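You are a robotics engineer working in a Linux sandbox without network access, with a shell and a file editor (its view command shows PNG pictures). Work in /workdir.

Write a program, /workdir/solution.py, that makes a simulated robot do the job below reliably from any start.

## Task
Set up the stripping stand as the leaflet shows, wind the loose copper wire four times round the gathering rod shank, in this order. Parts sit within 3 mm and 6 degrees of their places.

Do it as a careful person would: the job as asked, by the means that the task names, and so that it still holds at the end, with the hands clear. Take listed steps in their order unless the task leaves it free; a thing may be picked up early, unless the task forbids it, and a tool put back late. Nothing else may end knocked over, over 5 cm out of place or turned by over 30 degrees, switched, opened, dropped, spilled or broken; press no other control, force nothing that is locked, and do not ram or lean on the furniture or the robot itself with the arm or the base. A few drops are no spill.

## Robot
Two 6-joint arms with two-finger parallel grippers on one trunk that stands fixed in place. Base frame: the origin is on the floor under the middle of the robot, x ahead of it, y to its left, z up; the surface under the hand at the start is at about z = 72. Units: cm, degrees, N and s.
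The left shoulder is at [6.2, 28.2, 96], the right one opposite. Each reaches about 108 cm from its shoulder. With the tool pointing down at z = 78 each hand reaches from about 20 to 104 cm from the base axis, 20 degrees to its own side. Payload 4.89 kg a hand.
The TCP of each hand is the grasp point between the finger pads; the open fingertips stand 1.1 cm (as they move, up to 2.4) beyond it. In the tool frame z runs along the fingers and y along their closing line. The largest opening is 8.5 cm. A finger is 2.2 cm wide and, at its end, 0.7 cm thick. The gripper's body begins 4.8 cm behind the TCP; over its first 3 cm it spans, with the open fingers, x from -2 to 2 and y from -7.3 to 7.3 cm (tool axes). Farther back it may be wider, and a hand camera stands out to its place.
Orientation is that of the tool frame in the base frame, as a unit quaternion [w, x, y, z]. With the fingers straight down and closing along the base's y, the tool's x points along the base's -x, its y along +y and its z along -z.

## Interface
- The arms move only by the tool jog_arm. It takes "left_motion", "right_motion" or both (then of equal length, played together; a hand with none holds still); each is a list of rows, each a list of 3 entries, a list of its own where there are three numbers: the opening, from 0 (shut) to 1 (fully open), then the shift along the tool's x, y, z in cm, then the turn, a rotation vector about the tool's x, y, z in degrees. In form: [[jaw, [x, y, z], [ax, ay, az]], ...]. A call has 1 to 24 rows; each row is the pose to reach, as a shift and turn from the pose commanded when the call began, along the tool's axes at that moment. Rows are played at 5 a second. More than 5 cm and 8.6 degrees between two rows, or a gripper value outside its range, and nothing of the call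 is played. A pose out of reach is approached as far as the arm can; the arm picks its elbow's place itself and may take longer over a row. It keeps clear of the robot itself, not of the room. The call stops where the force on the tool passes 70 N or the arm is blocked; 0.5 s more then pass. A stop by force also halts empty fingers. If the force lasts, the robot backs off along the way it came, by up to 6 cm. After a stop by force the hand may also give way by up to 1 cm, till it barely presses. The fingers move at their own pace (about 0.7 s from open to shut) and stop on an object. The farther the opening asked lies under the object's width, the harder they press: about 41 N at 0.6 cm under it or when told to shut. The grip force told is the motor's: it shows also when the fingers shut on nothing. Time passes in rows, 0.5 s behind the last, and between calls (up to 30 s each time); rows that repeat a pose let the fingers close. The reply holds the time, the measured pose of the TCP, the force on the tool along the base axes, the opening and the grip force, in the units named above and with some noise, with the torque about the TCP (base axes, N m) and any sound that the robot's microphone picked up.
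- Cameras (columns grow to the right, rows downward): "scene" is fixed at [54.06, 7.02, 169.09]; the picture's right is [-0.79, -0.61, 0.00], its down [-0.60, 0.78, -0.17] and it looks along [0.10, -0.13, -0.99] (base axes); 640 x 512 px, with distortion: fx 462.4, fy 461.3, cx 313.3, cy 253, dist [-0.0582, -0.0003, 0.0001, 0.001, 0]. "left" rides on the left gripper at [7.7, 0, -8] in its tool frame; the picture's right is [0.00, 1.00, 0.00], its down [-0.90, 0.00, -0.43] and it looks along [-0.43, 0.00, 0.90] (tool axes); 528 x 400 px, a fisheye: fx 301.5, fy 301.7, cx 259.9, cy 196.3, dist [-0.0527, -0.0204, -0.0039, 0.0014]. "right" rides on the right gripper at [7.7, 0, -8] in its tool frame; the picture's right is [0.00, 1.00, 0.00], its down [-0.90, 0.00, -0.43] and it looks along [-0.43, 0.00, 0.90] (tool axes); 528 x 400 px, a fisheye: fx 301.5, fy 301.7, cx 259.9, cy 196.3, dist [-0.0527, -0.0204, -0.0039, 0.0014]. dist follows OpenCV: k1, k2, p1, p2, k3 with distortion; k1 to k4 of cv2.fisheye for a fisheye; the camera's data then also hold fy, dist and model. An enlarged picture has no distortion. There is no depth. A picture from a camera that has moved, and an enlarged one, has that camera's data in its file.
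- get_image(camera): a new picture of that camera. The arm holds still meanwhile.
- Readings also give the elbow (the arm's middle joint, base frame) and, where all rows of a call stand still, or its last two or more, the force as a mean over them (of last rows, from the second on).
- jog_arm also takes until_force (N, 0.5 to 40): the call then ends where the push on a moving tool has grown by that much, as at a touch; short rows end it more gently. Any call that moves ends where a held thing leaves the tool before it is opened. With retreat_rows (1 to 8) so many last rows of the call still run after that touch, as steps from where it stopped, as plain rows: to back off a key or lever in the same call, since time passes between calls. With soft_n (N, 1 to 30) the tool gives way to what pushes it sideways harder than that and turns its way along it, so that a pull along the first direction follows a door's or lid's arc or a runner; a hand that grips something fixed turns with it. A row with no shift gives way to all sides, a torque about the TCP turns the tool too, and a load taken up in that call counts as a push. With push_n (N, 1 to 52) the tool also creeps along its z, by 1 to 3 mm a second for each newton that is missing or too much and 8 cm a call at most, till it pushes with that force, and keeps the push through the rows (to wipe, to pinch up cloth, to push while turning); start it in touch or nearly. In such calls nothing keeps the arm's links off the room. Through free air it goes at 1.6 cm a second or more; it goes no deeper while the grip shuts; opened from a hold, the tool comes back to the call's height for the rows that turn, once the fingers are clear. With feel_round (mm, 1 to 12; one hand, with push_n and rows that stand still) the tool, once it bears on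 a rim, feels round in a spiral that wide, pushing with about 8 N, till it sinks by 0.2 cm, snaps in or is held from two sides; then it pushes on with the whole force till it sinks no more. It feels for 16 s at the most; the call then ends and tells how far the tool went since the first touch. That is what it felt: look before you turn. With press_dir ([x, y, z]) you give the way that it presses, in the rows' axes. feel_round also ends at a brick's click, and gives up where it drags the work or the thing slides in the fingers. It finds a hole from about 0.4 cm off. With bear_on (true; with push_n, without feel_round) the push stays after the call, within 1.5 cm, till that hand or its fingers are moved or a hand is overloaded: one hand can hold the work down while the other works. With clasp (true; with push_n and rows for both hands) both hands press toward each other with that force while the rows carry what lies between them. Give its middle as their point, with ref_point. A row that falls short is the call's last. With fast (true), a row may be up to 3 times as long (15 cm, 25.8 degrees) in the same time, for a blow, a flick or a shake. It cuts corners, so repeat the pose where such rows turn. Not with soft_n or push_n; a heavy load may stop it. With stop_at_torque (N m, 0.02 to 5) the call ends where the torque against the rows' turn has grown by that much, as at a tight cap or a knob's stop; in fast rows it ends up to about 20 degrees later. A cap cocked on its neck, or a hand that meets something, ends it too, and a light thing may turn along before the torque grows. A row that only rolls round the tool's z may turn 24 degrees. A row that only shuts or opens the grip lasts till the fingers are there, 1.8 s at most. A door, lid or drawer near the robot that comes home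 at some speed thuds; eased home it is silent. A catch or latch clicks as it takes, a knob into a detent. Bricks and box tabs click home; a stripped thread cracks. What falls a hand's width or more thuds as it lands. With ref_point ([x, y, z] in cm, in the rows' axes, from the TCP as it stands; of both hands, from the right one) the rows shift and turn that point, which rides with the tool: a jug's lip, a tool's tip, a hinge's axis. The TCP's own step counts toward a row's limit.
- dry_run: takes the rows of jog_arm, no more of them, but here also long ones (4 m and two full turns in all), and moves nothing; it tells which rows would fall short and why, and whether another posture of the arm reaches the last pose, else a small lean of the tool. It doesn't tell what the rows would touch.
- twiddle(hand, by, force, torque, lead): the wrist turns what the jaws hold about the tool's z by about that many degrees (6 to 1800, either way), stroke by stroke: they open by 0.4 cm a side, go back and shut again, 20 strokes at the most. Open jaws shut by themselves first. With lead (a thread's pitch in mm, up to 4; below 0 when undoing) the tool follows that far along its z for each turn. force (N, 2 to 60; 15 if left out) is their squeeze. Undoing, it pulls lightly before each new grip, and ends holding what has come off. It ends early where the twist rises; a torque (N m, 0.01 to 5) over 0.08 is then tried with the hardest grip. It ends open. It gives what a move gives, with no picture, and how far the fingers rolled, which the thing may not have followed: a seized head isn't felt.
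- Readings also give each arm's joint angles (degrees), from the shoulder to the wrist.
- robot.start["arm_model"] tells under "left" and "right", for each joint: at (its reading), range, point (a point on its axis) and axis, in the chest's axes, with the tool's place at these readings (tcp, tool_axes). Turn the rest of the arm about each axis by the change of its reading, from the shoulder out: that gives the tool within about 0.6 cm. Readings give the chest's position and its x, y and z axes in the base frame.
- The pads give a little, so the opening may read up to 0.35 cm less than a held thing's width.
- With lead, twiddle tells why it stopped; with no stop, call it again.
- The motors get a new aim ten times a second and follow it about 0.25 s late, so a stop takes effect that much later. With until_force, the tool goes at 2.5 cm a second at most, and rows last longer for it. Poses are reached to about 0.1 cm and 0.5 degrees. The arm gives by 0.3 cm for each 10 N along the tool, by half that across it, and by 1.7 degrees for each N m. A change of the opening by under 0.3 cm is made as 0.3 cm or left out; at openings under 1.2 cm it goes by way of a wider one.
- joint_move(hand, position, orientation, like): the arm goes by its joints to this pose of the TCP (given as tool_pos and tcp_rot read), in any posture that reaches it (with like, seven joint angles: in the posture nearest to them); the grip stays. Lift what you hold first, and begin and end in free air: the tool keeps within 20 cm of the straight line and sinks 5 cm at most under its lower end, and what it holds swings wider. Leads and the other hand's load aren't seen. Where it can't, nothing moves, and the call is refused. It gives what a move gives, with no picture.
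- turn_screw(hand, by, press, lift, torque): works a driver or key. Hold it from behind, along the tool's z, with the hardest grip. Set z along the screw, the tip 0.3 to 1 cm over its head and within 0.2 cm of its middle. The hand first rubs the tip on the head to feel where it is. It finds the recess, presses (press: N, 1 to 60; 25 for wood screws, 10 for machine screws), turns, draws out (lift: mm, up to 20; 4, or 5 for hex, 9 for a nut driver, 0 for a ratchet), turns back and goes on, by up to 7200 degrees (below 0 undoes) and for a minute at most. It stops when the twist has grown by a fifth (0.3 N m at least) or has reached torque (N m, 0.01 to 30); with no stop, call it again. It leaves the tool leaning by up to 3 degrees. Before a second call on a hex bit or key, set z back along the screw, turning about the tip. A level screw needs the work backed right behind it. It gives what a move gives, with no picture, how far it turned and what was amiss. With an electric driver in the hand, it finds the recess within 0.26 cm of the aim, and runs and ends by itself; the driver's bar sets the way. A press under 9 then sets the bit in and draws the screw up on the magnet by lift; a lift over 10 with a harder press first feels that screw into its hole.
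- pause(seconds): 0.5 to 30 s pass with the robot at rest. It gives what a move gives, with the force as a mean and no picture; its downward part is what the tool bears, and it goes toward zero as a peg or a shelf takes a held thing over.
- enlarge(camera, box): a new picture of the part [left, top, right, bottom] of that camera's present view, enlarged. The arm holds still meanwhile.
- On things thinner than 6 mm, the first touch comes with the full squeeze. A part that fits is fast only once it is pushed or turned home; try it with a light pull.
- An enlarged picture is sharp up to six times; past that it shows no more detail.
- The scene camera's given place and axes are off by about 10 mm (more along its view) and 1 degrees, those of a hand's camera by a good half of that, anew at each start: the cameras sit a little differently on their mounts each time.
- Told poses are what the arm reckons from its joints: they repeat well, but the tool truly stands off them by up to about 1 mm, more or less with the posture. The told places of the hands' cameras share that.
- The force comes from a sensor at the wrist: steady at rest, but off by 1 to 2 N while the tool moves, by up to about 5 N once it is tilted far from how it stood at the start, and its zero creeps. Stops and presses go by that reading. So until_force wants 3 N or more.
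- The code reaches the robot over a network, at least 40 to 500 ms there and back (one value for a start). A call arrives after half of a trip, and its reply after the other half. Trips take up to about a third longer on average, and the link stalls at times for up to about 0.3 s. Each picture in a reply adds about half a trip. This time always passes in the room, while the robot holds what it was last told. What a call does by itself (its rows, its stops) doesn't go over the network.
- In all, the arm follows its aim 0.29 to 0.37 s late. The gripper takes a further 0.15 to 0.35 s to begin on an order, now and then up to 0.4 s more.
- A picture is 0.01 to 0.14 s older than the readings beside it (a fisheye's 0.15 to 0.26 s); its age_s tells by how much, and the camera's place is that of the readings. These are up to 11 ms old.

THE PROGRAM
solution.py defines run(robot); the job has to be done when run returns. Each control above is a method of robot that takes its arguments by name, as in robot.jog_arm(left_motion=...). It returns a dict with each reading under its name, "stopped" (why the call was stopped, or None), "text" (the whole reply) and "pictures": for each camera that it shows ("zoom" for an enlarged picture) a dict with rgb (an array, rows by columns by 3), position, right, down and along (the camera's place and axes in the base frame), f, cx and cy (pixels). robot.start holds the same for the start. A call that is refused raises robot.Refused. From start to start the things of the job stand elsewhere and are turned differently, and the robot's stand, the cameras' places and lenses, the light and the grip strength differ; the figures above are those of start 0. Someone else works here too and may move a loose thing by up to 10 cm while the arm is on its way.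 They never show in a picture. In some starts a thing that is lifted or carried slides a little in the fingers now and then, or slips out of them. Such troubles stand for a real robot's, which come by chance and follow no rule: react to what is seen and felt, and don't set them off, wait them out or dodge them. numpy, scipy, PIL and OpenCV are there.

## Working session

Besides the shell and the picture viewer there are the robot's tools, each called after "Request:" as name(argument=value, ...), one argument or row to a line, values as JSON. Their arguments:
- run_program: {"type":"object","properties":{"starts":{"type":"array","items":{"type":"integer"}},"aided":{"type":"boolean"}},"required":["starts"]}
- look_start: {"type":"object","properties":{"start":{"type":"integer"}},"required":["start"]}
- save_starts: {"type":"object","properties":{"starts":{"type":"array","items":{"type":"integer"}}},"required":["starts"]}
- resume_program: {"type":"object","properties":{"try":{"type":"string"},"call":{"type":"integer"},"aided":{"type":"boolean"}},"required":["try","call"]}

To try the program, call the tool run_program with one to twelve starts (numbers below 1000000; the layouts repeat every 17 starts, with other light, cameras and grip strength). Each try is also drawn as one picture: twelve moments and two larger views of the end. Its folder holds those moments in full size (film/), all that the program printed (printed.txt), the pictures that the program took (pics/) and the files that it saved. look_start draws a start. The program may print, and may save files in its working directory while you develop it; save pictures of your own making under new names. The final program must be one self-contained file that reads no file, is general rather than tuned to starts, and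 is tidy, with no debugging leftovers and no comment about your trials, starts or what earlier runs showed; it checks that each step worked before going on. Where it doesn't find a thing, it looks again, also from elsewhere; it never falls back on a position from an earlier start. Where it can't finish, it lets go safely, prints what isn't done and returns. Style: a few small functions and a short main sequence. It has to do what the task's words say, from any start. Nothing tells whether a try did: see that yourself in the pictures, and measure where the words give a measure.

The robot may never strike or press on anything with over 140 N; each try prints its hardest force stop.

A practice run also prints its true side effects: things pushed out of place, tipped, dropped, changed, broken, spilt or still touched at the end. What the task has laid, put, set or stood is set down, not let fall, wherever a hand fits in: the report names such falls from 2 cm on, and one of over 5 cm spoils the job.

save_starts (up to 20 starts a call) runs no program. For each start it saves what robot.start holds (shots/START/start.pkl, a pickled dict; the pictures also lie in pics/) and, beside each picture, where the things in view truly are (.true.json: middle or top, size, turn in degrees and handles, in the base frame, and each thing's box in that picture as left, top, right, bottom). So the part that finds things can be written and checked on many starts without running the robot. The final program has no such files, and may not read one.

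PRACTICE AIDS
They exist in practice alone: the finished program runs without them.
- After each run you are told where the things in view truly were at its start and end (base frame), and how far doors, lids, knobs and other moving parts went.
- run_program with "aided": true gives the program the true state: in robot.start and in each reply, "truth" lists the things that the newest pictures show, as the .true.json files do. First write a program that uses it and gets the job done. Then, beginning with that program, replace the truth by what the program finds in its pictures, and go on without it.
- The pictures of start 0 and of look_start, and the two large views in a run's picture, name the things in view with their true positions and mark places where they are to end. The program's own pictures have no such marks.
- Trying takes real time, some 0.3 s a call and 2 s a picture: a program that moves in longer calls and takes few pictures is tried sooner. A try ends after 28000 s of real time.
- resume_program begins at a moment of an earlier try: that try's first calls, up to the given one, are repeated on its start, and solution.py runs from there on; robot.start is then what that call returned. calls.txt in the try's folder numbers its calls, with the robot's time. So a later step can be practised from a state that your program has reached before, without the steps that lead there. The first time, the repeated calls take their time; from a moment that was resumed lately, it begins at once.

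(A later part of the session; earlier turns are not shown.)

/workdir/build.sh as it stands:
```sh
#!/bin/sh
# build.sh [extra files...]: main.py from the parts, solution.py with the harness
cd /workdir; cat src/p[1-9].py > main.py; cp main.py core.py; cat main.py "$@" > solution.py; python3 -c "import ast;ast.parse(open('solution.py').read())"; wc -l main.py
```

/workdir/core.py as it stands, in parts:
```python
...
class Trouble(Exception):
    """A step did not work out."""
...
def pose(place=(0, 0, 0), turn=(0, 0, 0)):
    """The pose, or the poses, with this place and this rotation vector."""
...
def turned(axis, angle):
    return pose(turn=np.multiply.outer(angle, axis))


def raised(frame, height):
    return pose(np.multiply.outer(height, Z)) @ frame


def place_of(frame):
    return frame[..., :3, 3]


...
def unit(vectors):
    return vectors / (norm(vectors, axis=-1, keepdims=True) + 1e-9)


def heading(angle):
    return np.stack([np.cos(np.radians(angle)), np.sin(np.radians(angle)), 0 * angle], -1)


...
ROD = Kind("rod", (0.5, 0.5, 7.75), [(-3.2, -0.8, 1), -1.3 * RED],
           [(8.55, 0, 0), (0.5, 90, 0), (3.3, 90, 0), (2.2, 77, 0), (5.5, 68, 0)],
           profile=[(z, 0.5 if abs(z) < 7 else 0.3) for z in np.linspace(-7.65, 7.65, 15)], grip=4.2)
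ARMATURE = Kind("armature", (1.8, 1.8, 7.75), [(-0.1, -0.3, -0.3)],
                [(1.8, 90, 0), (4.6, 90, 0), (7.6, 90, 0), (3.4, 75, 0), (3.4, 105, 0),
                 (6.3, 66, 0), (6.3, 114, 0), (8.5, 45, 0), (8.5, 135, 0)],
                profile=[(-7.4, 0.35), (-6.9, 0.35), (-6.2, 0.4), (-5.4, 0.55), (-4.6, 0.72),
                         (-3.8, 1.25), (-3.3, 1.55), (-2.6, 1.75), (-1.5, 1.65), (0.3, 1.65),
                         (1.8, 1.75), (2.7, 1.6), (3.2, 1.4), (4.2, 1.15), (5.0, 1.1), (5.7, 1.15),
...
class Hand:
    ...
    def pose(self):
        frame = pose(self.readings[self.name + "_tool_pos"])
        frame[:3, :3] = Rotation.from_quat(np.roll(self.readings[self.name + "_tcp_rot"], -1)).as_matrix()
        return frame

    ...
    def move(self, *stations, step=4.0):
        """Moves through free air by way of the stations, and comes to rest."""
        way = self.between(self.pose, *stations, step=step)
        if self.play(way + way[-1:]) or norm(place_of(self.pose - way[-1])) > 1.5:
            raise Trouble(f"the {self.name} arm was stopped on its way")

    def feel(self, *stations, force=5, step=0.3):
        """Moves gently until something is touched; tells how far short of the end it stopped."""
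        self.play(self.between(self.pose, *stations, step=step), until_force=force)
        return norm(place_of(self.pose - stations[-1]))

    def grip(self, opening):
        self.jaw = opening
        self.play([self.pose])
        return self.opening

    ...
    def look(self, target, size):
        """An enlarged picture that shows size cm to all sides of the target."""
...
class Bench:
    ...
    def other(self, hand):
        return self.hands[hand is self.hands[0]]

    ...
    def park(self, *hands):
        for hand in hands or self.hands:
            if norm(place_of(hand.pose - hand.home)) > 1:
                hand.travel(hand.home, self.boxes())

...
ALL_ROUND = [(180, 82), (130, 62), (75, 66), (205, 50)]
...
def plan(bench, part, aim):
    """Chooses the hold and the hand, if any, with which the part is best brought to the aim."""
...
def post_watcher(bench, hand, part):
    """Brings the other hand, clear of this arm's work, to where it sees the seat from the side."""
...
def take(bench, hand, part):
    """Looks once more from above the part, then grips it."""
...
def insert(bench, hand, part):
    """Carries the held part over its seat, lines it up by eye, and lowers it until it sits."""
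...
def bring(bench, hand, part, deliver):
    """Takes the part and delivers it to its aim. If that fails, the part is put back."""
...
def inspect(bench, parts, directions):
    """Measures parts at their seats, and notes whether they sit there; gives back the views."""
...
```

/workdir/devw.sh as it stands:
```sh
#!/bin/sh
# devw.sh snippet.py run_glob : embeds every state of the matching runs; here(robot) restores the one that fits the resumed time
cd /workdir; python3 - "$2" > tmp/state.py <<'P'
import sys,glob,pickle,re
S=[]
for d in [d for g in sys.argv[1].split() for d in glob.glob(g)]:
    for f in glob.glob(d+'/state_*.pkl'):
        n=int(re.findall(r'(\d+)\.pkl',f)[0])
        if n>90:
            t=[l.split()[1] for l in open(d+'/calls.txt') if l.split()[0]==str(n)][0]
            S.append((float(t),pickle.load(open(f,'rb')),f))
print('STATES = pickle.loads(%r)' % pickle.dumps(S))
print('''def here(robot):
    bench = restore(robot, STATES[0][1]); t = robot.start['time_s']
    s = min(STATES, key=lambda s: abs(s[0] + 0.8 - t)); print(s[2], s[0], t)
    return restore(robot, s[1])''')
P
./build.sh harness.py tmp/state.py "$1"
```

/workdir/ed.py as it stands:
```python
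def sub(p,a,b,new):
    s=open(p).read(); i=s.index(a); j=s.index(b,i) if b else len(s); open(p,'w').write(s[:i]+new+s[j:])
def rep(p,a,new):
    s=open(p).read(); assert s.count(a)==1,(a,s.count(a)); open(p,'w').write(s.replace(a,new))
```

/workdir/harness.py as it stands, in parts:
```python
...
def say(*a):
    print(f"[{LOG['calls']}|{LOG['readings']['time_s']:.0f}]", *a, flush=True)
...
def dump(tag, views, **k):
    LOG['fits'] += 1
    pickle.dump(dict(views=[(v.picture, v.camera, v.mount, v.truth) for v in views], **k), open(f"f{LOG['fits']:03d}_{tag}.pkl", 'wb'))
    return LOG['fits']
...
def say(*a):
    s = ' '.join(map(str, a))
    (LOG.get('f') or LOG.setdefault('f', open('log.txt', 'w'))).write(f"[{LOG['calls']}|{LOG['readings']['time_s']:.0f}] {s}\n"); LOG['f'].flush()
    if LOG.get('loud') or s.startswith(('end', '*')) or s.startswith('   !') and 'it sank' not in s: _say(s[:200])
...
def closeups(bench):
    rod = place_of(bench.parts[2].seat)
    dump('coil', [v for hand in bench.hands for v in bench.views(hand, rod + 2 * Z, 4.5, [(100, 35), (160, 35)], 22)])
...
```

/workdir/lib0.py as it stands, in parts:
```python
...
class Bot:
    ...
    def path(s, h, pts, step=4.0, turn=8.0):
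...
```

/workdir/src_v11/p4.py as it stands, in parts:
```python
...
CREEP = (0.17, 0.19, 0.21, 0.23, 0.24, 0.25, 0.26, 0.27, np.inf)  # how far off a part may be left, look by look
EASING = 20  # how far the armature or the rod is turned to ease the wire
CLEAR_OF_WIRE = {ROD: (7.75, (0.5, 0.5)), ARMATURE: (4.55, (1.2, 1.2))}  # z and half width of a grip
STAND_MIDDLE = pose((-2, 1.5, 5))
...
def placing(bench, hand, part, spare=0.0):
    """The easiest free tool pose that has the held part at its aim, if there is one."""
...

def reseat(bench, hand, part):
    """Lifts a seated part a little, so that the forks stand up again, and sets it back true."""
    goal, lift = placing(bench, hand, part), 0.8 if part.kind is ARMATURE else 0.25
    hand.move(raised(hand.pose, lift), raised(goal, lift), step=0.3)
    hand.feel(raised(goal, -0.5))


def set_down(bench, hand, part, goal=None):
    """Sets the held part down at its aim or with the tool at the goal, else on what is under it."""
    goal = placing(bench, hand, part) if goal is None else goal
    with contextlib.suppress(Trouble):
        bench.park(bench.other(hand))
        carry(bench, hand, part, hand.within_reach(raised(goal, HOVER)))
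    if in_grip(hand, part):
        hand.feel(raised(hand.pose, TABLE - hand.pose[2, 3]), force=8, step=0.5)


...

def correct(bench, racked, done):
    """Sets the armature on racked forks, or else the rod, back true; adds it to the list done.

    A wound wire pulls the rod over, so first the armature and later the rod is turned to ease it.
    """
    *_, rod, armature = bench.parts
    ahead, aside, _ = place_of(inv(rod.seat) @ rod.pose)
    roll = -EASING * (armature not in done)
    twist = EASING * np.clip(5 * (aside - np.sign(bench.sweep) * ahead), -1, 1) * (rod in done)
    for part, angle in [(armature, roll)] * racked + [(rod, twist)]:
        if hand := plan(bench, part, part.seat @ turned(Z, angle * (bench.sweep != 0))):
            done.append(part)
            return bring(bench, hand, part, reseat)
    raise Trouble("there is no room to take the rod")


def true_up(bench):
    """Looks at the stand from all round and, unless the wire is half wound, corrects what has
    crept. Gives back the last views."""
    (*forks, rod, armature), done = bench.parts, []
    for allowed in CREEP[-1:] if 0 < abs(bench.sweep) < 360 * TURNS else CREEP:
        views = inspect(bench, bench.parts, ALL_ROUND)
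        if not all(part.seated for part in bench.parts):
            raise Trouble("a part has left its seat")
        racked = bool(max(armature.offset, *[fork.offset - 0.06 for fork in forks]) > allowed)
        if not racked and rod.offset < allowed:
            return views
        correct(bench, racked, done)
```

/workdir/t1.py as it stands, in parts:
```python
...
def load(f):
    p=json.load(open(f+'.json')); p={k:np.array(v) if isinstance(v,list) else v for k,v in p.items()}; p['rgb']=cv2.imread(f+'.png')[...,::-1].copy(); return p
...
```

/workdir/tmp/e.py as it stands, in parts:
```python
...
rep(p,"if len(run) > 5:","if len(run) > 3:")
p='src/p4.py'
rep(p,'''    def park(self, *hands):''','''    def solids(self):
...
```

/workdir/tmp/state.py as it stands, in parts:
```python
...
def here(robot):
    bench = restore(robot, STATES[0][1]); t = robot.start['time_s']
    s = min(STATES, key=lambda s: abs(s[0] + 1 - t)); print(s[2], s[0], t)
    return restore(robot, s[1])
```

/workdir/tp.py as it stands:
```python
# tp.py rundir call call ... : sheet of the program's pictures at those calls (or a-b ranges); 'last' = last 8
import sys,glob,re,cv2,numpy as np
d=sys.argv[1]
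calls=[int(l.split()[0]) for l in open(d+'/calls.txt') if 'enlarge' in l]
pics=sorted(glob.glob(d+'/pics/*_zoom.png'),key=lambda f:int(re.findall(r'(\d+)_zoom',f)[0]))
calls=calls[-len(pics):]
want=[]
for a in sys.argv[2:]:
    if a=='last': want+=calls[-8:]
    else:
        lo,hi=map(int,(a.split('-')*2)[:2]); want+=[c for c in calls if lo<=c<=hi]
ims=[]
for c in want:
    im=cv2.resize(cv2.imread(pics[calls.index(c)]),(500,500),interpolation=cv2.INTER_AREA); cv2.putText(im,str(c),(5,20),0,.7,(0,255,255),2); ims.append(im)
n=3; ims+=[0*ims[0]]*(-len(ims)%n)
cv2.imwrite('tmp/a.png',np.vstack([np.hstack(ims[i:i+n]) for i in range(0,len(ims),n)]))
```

View /workdir/tmp/a.png

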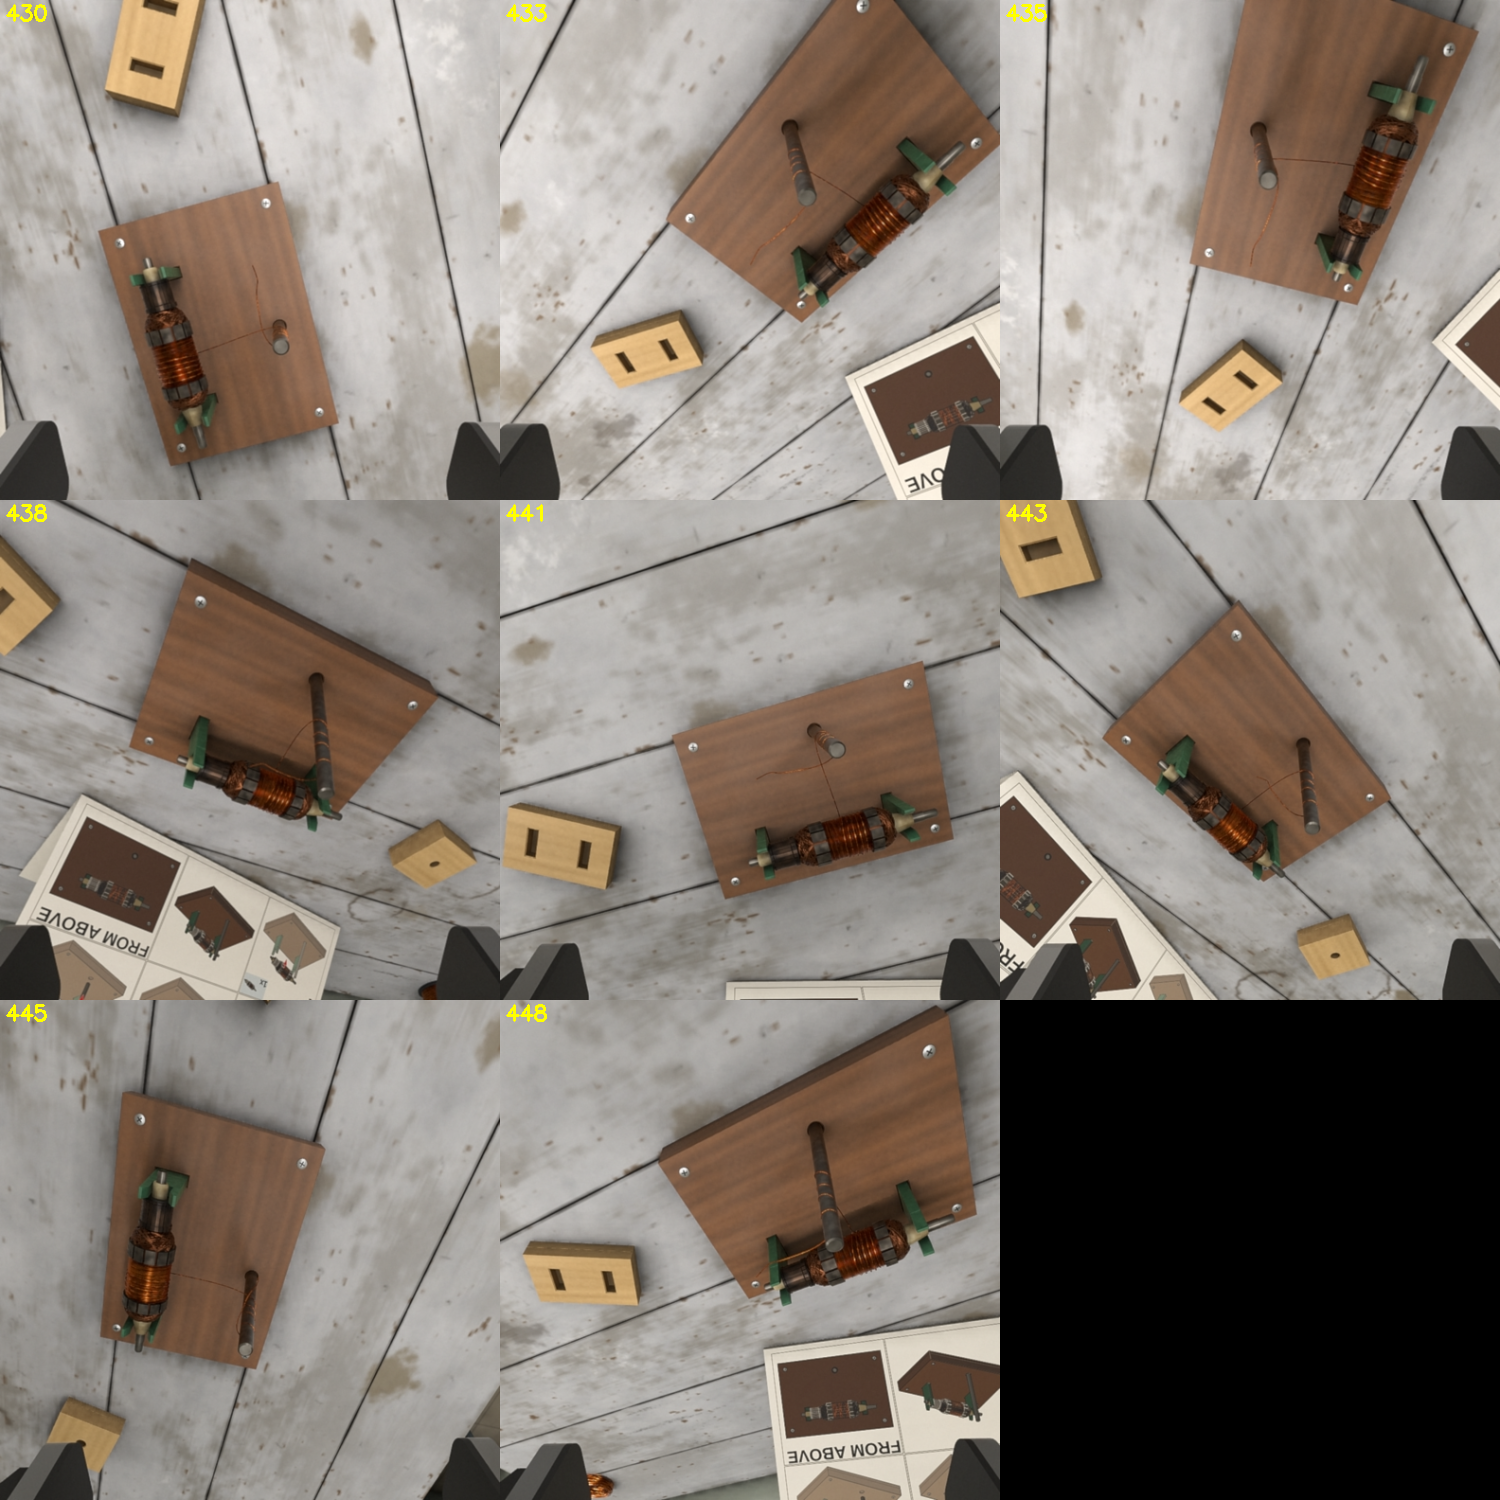

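```bash
cd /workdir && python3 - <<'P'
from ed import *
sub('src/p4.py','def reseat(','def set_down(','''def reseat(bench, hand, part):
    """Lifts a seated part a little, so that the forks stand up again, and sets it back true.

    The rod is swayed in ever smaller circles, which takes the spring out of a wire on it.
    """
    goal, lift = placing(bench, hand, part), 0.8 if part.kind is ARMATURE else 0.25
    socket = pose(place_of(part.seat) - 6.6 * Z)
    leans = np.linspace(SWAY, 0, 22)[:, None] * heading(60 * np.arange(22)) if part.kind is ROD else [0 * Z]
    hand.move(raised(hand.pose, lift), *socket @ pose(lift * Z, leans) @ inv(socket) @ goal, step=0.3)
    hand.feel(raised(goal, -0.5))


''')
rep('src/p4.py','CLEAR_OF_WIRE = {','SWAY = 4.0  # how far the rod can lean in its hole\nCLEAR_OF_WIRE = {')
rep('src/p4.py','-1, 1) * (rod in done)','-1, 1) * 0')
P
./devw.sh tmp/snip2.py 'runs/057_start145 runs/057_start140 runs/057_start142 runs/057_start147 runs/057_start141'; ls runs/057_start14[127]/state*; awk '{print}' runs/057_start148/calls.txt | sed -n '1,6p' | cut -c1-200; cat runs/057_start148/printed.txt
```

```text
1246 main.py
runs/057_start141/state_155.pkl
runs/057_start141/state_185.pkl
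runs/057_start141/state_233.pkl
runs/057_start141/state_263.pkl
runs/057_start141/state_292.pkl
runs/057_start141/state_321.pkl
runs/057_start142/state_143.pkl
runs/057_start142/state_194.pkl
runs/057_start142/state_223.pkl
runs/057_start142/state_252.pkl
runs/057_start142/state_281.pkl
runs/057_start142/state_310.pkl
runs/057_start142/state_330.pkl
runs/057_start147/state_147.pkl
runs/057_start147/state_222.pkl
runs/057_start147/state_253.pkl
runs/057_start147/state_283.pkl
runs/057_start147/state_314.pkl
runs/057_start147/state_344.pkl
runs/057_start147/state_375.pkl
runs/057_start147/state_405.pkl
1 3.4 s jog_arm
2 7.0 s jog_arm
3 7.2 s enlarge
4 10.3 s jog_arm
5 10.5 s enlarge
6 15.1 s jog_arm
Trouble: the left arm was stopped on its way.
The stand is set up and the wire is wound.
```

Request:
resume_program(
  try="057_start145",
  call=224,
  aided=true,
)

```text
start 145: the program ran to its end; ended at 1402 s after 302 calls; force stops 0; side effects: none; picture: runs/058_start145/film.png
truly, at the start (base frame, cm): stand fork middle [79.1, -27.7, 77.2], turned -121.0 degrees; stand fork middle [76.5, -31.9, 77.2], turned -121.0 degrees; gathering rod middle [87.9, 21.2, 80.5], turned -105.0 degrees; scorched armature middle [75.3, 10.4, 73.8], turned -158.0 degrees; loose copper wire middle [75.2, 12.4, 73.4]; gathering rod shank top [87.9, 21.2, 80.5], turned -99.0 degrees; slotted block middle [77.8, -29.8, 73.1], turned -121.0 degrees; rod block middle [87.9, 21.2, 73.4], turned -105.0 degrees
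truly, at the end (base frame, cm): stand fork middle [82.3, -10.9, 77.0], turned -90.0 degrees; stand fork middle [82.3, 0.8, 77.0], turned -90.0 degrees; gathering rod middle [74.1, -4.1, 80.6], turned -143.0 degrees; scorched armature middle [82.3, -4.6, 79.6], turned -90.0 degrees; loose copper wire middle [79.8, -4.2, 80.6]; gathering rod shank top [74.1, -4.1, 80.6], turned -9.0 degrees
runs/057_start145/state_224.pkl 641.9 643.0
[22|691] * seen 0.06,-0.06 0.09,0.03 0.29,0.15 -0.03,-0.03 true 0.31,0.11 0.00,-0.07
[53|769] * seen 0.09,-0.03 0.06,0.00 0.35,0.04 -0.02,-0.05 true 0.31,0.01 0.00,-0.07
[84|846] * seen 0.05,-0.03 0.05,-0.00 0.38,0.01 -0.01,-0.07 true 0.31,0.01 0.00,-0.07
[115|924] * seen 0.07,-0.01 0.10,0.02 0.31,-0.13 -0.02,-0.07 true 0.31,-0.19 0.00,-0.17
[146|1001] * seen 0.06,-0.03 0.11,0.02 0.29,0.02 -0.01,-0.07 true 0.31,-0.09 0.00,-0.17
[177|1079] * seen 0.09,-0.14 0.08,-0.01 0.31,0.09 -0.04,-0.08 true 0.31,0.11 0.00,-0.17
[208|1157] * seen 0.01,-0.04 0.05,-0.02 0.34,0.05 -0.03,-0.08 true 0.31,0.01 0.00,-0.17
[239|1234] * seen 0.03,-0.02 0.07,0.01 0.37,0.03 -0.04,-0.10 true 0.31,0.01 0.00,-0.17
[270|1311] * seen 0.04,-0.07 0.10,-0.00 0.33,-0.00 -0.04,-0.09 true 0.31,-0.09 0.00,-0.17
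[291|1366] * trace9 len 5.25 sweep -1484..-1543 tip [-1.1 -4.7  7.1]
['the rod sits 3.3 mm off its place']
[302|1402] end real 1722s pictures 92
```

```bash
cd /workdir && cat tmp/t7.py; grep -v "^\[.*\] \*" runs/058_start145/log.txt | head -12 | cut -c1-220; python3 tmp/t7.py runs/058_start145
```

```text
import sys; sys.path.insert(0,'/workdir')
from devlib import *
ims=[]
for r in sys.argv[1:]:
    d=load(r+'/f*_coil.pkl')
    for v in d['V']:
        im=cv2.resize(draw(v,[]),(800,800),interpolation=cv2.INTER_CUBIC)[:,200:600].copy(); cv2.putText(im,r[-3:],(5,20),0,.7,(0,255,255),2); ims.append(im)
sheet(ims,'tmp/a.png',4)
[2|644] ===== wind
[22|691] plan right w 1.0 pick yaw 13 lean [-2.  2.  0.] place yaw 15 lean [-0. -0.  0.] 0.1s
[24|697]   fit1 rod [0.77] moved [ 0.16 -0.1   0.06] [ 0.1 -0.8 -1.4] err [ 0.14 -0.06  0.02] true yaw -114.0 tilt 3
[26|702]   feel right short 0.05 [0.8, 0.7, 1.3] 2.08
[31|718]   feel right short 0.52 [0.1, 0.5, 1.6] 1.0
[53|769] plan right w 1.0 pick yaw 17 lean [-1.  3.  0.] place yaw 15 lean [-0. -0.  0.] 0.0s
[55|774]   fit2 rod [0.8] moved [ 0.13 -0.07  0.03] [ 0.6 -0.5 -0.3] err [ 0.18 -0.05 -0.01] true yaw -114.0 tilt 3
[57|780]   feel right short 0.02 [0.6, 0.9, 1.8] 2.08
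[62|796]   feel right short 0.49 [0.4, 0.1, 1.5] 1.0
[84|846] plan right w 1.0 pick yaw 16 lean [-1.  3.  0.] place yaw 15 lean [-0. -0.  0.] 0.0s
[86|852]   fit3 rod [0.77] moved [ 0.1  -0.04  0.01] [ 0.1 -0.4 -0.2] err [ 0.17 -0.04 -0.04] true yaw -121.0 tilt 3
[88|858]   feel right short 0.06 [0.2, 0.9, 2.3] 2.16
```

View /workdir/tmp/a.png

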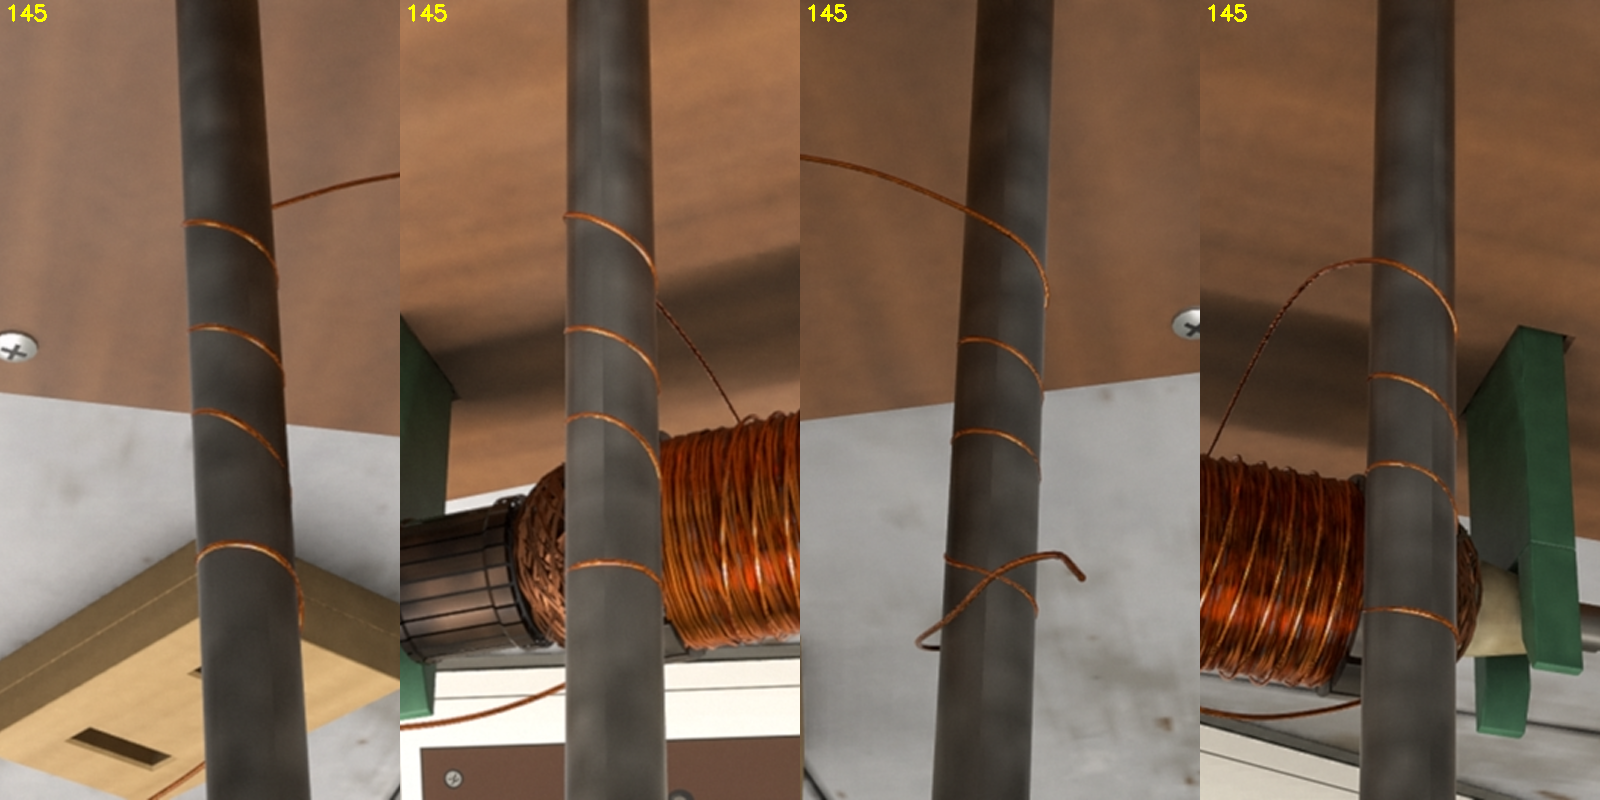

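```bash
cd /workdir && cat > tmp/snip3.py <<'P'
def fix(bench, part, angle):
    say('* fix', part.kind.name, angle)
    bring(bench, plan(bench, part, part.seat @ turned(Z, angle)), part, reseat)
    inspect(bench, bench.parts, ALL_ROUND[1:3])
def _run(robot):
    bench = here(robot); *_, rod, arm = bench.parts
    try:
        for part, a in ((arm, -20), (rod, 0), (arm, -20), (rod, 0)):
            fix(bench, part, a)
    finally:
        closeups(bench); bench.park()
P
./devw.sh tmp/snip3.py 'runs/057_start145 runs/057_start140 runs/057_start142 runs/057_start147 runs/057_start141'
```

```text
1246 main.py
```

Request:
resume_program(
  try="057_start145",
  call=224,
  aided=true,
)

```text
start 145: the program ran to its end; ended at 872 s after 94 calls; force stops 0; side effects: none; picture: runs/059_start145/film.png
truly, at the start (base frame, cm): stand fork middle [79.1, -27.7, 77.2], turned -121.0 degrees; stand fork middle [76.5, -31.9, 77.2], turned -121.0 degrees; gathering rod middle [87.9, 21.2, 80.5], turned -105.0 degrees; scorched armature middle [75.3, 10.4, 73.8], turned -158.0 degrees; loose copper wire middle [75.2, 12.4, 73.4]; gathering rod shank top [87.9, 21.2, 80.5], turned -99.0 degrees; slotted block middle [77.8, -29.8, 73.1], turned -121.0 degrees; rod block middle [87.9, 21.2, 73.4], turned -105.0 degrees
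truly, at the end (base frame, cm): stand fork middle [82.3, -10.9, 77.0], turned -90.0 degrees; stand fork middle [82.3, 0.8, 77.0], turned -90.0 degrees; gathering rod middle [74.1, -4.0, 80.6], turned -116.0 degrees; scorched armature middle [82.3, -4.5, 79.6], turned -90.0 degrees; loose copper wire middle [79.8, -4.3, 80.8]; gathering rod shank top [74.1, -4.0, 80.6], turned 11.0 degrees
runs/057_start145/state_224.pkl 641.9 643.0
[2|644] * fix armature -20
[22|689] * seen 0.09,-0.11 0.06,0.01 0.29,0.11 -0.09,-0.02 true 0.31,0.11 0.00,-0.07
[22|689] * fix rod 0
[43|743] * seen 0.06,-0.04 0.07,-0.02 0.30,0.05 -0.07,-0.12 true 0.31,0.01 0.00,-0.17
[43|743] * fix armature -20
[62|785] * seen 0.07,-0.04 0.04,0.01 0.28,0.18 -0.09,-0.04 true 0.31,0.21 0.00,-0.07
[62|785] * fix rod 0
[83|839] * seen 0.08,-0.04 0.06,-0.00 0.32,0.08 -0.09,-0.05 true 0.31,0.01 0.00,-0.07
[94|872] end real 248s pictures 24
```

```bash
cd /workdir && python3 tp.py runs/059_start145 last; python3 - <<'P'
import pickle,glob
for f in sorted(glob.glob('runs/059_start145/f*.pkl')):
    d=pickle.load(open(f,'rb'))
    print(f[-16:], [ {k:v for k,v in t.items() if k not in ('box','handles','size')} for t in d['views'][-1][3] if t['name'] in ('scorched armature',)])
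print([t for t in d['views'][-1][3] if 'rod' in t['name']])
P
cat tv.py | head -30
```

```text
/f001_refine.pkl [{'name': 'scorched armature', 'centre': [82.3, -4.5, 79.6], 'yaw': -90.0, 'tilt': 126, 'foot_top_z': [77.0, 82.2]}]
/f002_refine.pkl [{'name': 'scorched armature', 'centre': [82.3, -4.5, 79.6], 'yaw': -90.0, 'tilt': 108, 'foot_top_z': [77.3, 82.0]}]
/f003_refine.pkl [{'name': 'scorched armature', 'centre': [82.3, -4.6, 79.6], 'yaw': -90.0, 'tilt': 108, 'foot_top_z': [77.3, 81.9]}]
/f004_refine.pkl [{'name': 'scorched armature', 'centre': [82.3, -4.5, 79.6], 'yaw': -90.0, 'tilt': 90, 'foot_top_z': [77.7, 81.5]}]
45/f005_coil.pkl [{'name': 'scorched armature', 'centre': [82.3, -4.5, 79.6], 'yaw': -90.0, 'tilt': 90, 'foot_top_z': [77.7, 81.5]}]
[{'name': 'gathering rod', 'centre': [74.1, -4.0, 80.6], 'size': [1.0, 1.0, 15.5], 'yaw': -116.0, 'tilt': 3, 'foot_top_z': [72.8, 88.3]}, {'name': 'gathering rod shank', 'top': [74.1, -4.0, 80.6], 'size': [11.4, 1.0], 'yaw': 11.0}, {'name': 'rod block', 'centre': [87.9, 21.2, 73.4], 'size': [7.0, 7.0, 2.8], 'yaw': -105.0, 'tilt': 0, 'foot_top_z': [72.0, 74.8]}]
from devlib import *
import sys
ims=[]
for g in sys.argv[1:]:
    for f in sorted(glob.glob(g)):
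        d=load(f); ims+=[cv2.resize(draw(v,[]),(400,400),interpolation=cv2.INTER_AREA) for v in d['V']]
sheet(ims,'tmp/a.png',4)
```

View /workdir/tmp/a.png

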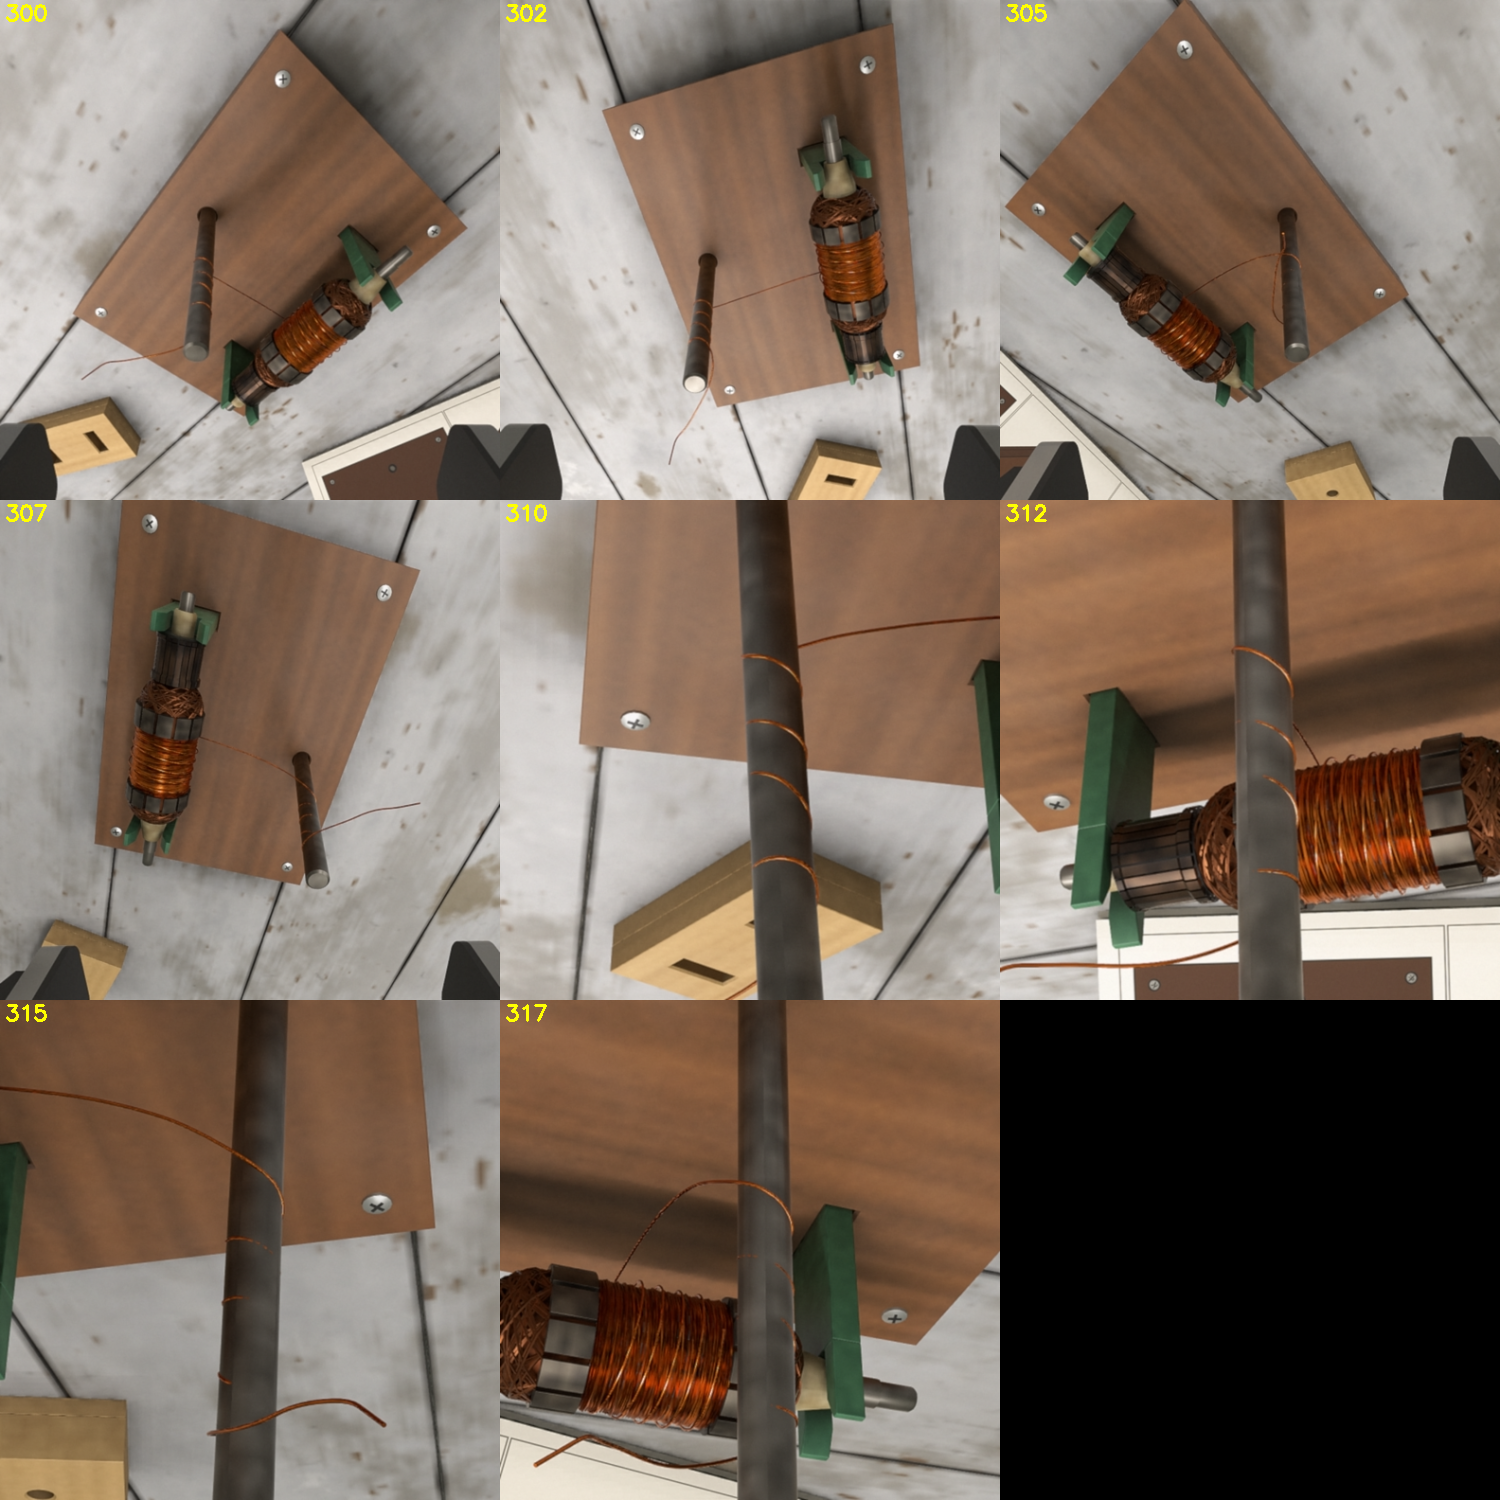

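```bash
cd /workdir && cat > tmp/snip3.py <<'P'
def _run(robot):
    bench = here(robot); *_, rod, arm = bench.parts
    hand = plan(bench, rod, rod.seat); w = bench.other(hand); V = []
    bench.park(w); take(bench, hand, rod)
    post_watcher(bench, hand, rod)
    def shot(tag):
        V.append(w.look(place_of(rod.seat) + 3 * Z + X, 6.5))
        t = [x for x in V[-1].truth if x['name'] == 'gathering rod'][0]
        say('*', tag, t['centre'], t['tilt'], t['yaw'], hand.readings[hand.name + '_wrist_force'], (hand.tip - place_of(rod.seat)).round(2), hand.opening)
    shot('gripped'); reseat(bench, hand, rod); shot('set')
    hand.grip(1.4); shot('1.4'); robot.pause(seconds=2); shot('wait')
    hand.grip(2.1); shot('2.1'); robot.pause(seconds=2)
    hand.move(raised(hand.pose, 1), step=.3); shot('up1')
    hand.move(raised(hand.pose, 3), step=1); shot('up4'); robot.pause(seconds=5); shot('later')
    dump('steps', V); bench.park(w); bench.park()
P
./devw.sh tmp/snip3.py 'runs/057_start145'
```

```text
1246 main.py
```

Request:
resume_program(
  try="057_start145",
  call=224,
  aided=true,
)

```text
start 145: the program ran to its end; ended at 698 s after 29 calls; force stops 0; side effects: none; picture: runs/060_start145/film.png
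truly, at the start (base frame, cm): stand fork middle [79.1, -27.7, 77.2], turned -121.0 degrees; stand fork middle [76.5, -31.9, 77.2], turned -121.0 degrees; gathering rod middle [87.9, 21.2, 80.5], turned -105.0 degrees; scorched armature middle [75.3, 10.4, 73.8], turned -158.0 degrees; loose copper wire middle [75.2, 12.4, 73.4]; gathering rod shank top [87.9, 21.2, 80.5], turned -99.0 degrees; slotted block middle [77.8, -29.8, 73.1], turned -121.0 degrees; rod block middle [87.9, 21.2, 73.4], turned -105.0 degrees
truly, at the end (base frame, cm): stand fork middle [82.3, -10.8, 77.0], turned -90.0 degrees; stand fork middle [82.3, 0.8, 77.0], turned -90.0 degrees; gathering rod middle [74.1, -4.0, 80.6], turned -112.0 degrees; scorched armature middle [82.3, -4.5, 79.6], turned -90.0 degrees; loose copper wire middle [79.8, -4.2, 80.8]; gathering rod shank top [74.1, -4.0, 80.6], turned 2.0 degrees
runs/057_start145/state_224.pkl 641.9 643.0
[9|658] * gripped [74.0, -3.8, 80.6] 3 -113.0 [0.4, 1.0, 0.1] [0.53 0.4  6.16] 1.0
[14|673] * set [73.7, -4.0, 80.6] 1 -112.0 [0.6, 0.0, 1.5] [-0.07 -0.01  6.17] 1.0
[16|674] * 1.4 [74.1, -3.9, 80.6] 3 -112.0 [-0.4, 0.3, 1.3] [-0.07 -0.01  6.17] 1.4
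[18|674] * wait [74.1, -3.9, 80.6] 3 -112.0 [-0.4, 0.3, 1.3] [-0.07 -0.01  6.17] 1.4
[20|678] * 2.1 [74.1, -4.0, 80.6] 3 -112.0 [-0.2, 0.0, 1.2] [-0.07 -0.01  6.17] 2.12
[23|682] * up1 [74.1, -4.0, 80.6] 3 -112.0 [0.9, 0.5, 0.1] [-0.07 -0.    7.14] 2.12
[25|684] * up4 [74.1, -4.0, 80.6] 3 -112.0 [-0.4, 1.0, 0.0] [-0.08 -0.02 10.15] 2.12
[27|684] * later [74.1, -4.0, 80.6] 3 -112.0 [-0.4, 1.0, 0.0] [-0.08 -0.02 10.15] 2.12
[29|698] end real 77s pictures 9
```

```bash
cd /workdir && python3 tv.py 'runs/060_start145/f*steps.pkl'
```

```text
(no output)
```

View /workdir/tmp/a.png

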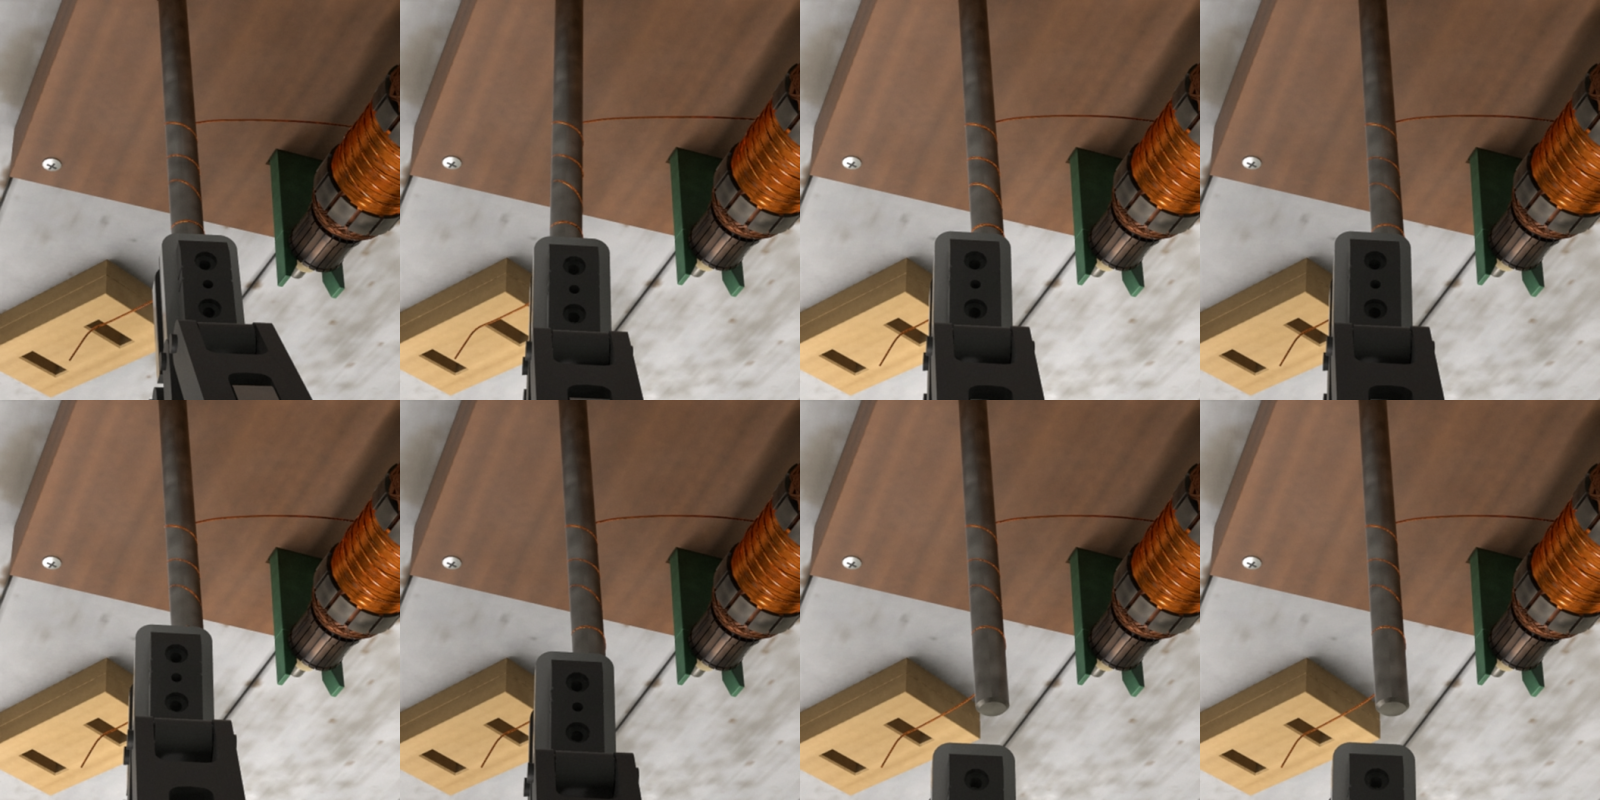

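```bash
cd /workdir && cp src_v11/p4.py src/p4.py && python3 - <<'P'
from ed import *
sub('src/p4.py','def correct(','def true_up(','''def correct(bench, racked, done):
    """Sets the armature on racked forks, or else the rod, back true; adds it to the list done.

    A wound wire pulls the rod over. So the armature is turned once to ease the wire, and the rod's
    foot is braced against its hole on the side that it fell to.
    """
    *_, rod, armature = bench.parts
    eased = turned(Z, -EASING * (bench.sweep != 0 and armature not in done))
    fall = unit(place_of(inv(rod.seat) @ rod.pose))
    braced = pose(0.12 * fall, BRACING * np.cross(fall, Z))
    for part, aim in [(armature, eased)] * racked + [(rod, braced)]:
        if hand := plan(bench, part, part.seat @ aim):
            done.append(part)
            return bring(bench, hand, part, reseat)
    raise Trouble("there is no room to take the rod")


''')
rep('src/p4.py','EASING = 20  # how far the armature or the rod is turned to ease the wire\n','EASING = 20  # how far the armature is turned to ease the wire\nBRACING = 2  # how far the rod\'s foot is swung against the wall of its hole\n')
rep('src/p4.py','hand.feel(raised(goal, -0.5))','hand.feel(raised(goal, -0.5), force=6)')
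P
./devw.sh tmp/snip2.py 'runs/057_start145 runs/057_start140 runs/057_start142 runs/057_start147 runs/057_start141'
```

```text
1242 main.py
```

Request:
resume_program(
  try="057_start145",
  call=224,
  aided=true,
)

```text
start 145: the program ran to its end; ended at 1317 s after 286 calls; force stops 0; side effects: none; picture: runs/061_start145/film.png
truly, at the start (base frame, cm): stand fork middle [79.1, -27.7, 77.2], turned -121.0 degrees; stand fork middle [76.5, -31.9, 77.2], turned -121.0 degrees; gathering rod middle [87.9, 21.2, 80.5], turned -105.0 degrees; scorched armature middle [75.3, 10.4, 73.8], turned -158.0 degrees; loose copper wire middle [75.2, 12.4, 73.4]; gathering rod shank top [87.9, 21.2, 80.5], turned -99.0 degrees; slotted block middle [77.8, -29.8, 73.1], turned -121.0 degrees; rod block middle [87.9, 21.2, 73.4], turned -105.0 degrees
truly, at the end (base frame, cm): stand fork middle [82.3, -10.8, 77.0], turned -90.0 degrees; stand fork middle [82.3, 0.8, 77.0], turned -90.0 degrees; gathering rod middle [74.1, -4.0, 80.6], turned -96.0 degrees; scorched armature middle [82.3, -4.5, 79.6], turned -90.0 degrees; loose copper wire middle [79.8, -4.2, 80.8]; gathering rod shank top [74.1, -4.0, 80.6], turned 6.0 degrees
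runs/057_start145/state_224.pkl 641.9 643.0
[22|691] * seen 0.07,-0.03 0.07,0.02 0.29,0.14 -0.03,-0.04 true 0.31,0.11 0.00,-0.07
[51|757] * seen 0.07,-0.03 0.09,0.04 0.30,0.01 -0.02,-0.04 true 0.31,-0.09 0.00,-0.07
[80|824] * seen 0.07,-0.10 0.09,0.03 0.36,0.02 -0.02,-0.05 true 0.31,0.01 0.00,-0.07
[109|890] * seen 0.06,-0.02 0.06,0.01 0.41,-0.02 -0.01,-0.05 true 0.31,0.01 0.00,-0.07
[138|956] * seen 0.06,-0.02 0.11,0.03 0.34,-0.02 -0.01,-0.05 true 0.31,-0.09 0.00,-0.07
[167|1023] * seen 0.07,-0.03 0.10,0.02 0.33,0.01 -0.02,-0.05 true 0.31,0.01 0.00,-0.07
[196|1090] * seen 0.07,-0.03 0.11,0.01 0.34,0.01 -0.02,-0.05 true 0.31,-0.09 0.00,-0.07
[225|1156] * seen 0.07,-0.05 0.09,0.04 0.37,-0.02 -0.02,-0.05 true 0.31,0.01 0.00,-0.07
[254|1223] * seen 0.06,-0.04 0.05,0.01 0.34,-0.01 -0.02,-0.05 true 0.31,0.01 0.00,-0.07
[275|1279] * trace9 len 5.25 sweep -1482..-1551 tip [-1.7 -4.3  7.5]
['the rod sits 3.4 mm off its place']
[286|1317] end real 578s pictures 92
```

```bash
cd /workdir && grep -v "^\[.*\] \*" runs/061_start145/log.txt | head -12 | cut -c1-220; python3 - <<'P'
import sys; sys.path.insert(0,'/workdir')
from devlib import *
d=load('runs/060_start145/f*steps.pkl')
V=d['V']
print(V[0].rgb.shape)
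ims=[cv2.resize(V[i].rgb[...,::-1],(1200,1200),interpolation=cv2.INTER_CUBIC)[200:800,400:] for i in (0,1,2,7)]
cv2.imwrite('tmp/a.png',np.vstack([np.hstack(ims[:2]),np.hstack([ims[3],ims[2]])]))
P
```

```text
[2|644] ===== wind
[22|691] plan right w 1.0 pick yaw 11 lean [-2.  2.  0.] place yaw 15 lean [ 1. -2.  0.] 0.1s
[24|697]   fit1 rod [0.79] moved [ 0.16 -0.06  0.04] [ 0.7  0.1 -0.3] err [ 0.14 -0.04 -0.01] true yaw -114.0 tilt 3
[26|702]   feel right short 0.04 [0.2, 0.9, 0.9] 2.08
[29|706]   feel right short 0.49 [0.5, 0.6, 1.9] 1.0
[51|757] plan right w 1.0 pick yaw 14 lean [-1.  3.  0.] place yaw 15 lean [ 0. -2.  0.] 0.1s
[53|763]   fit2 rod [0.8] moved [ 0.17 -0.07  0.03] [ 0.5 -0.6 -1.2] err [ 0.17  0.03 -0.01] true yaw -108.0 tilt 3
[55|769]   feel right short 0.02 [0.0, 1.1, 1.2] 2.08
[58|773]   feel right short 0.50 [0.1, 0.9, 1.5] 0.96
[80|824] plan right w 1.0 pick yaw 15 lean [ 1.  3. -0.] place yaw 15 lean [ 0. -2.  0.] 0.1s
[82|830]   fit3 rod [0.8] moved [ 0.13 -0.1   0.04] [-1.  -1.1  0. ] err [ 0.18 -0.09 -0.  ] true yaw -107.0 tilt 3
[84|835]   feel right short 0.05 [0.0, -0.1, 1.8] 2.12
(528, 528, 3)[ WARN:0@0.538] global loadsave.cpp:1063 imwrite_ Unsupported depth image for selected encoder is fallbacked to CV_8U.
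```

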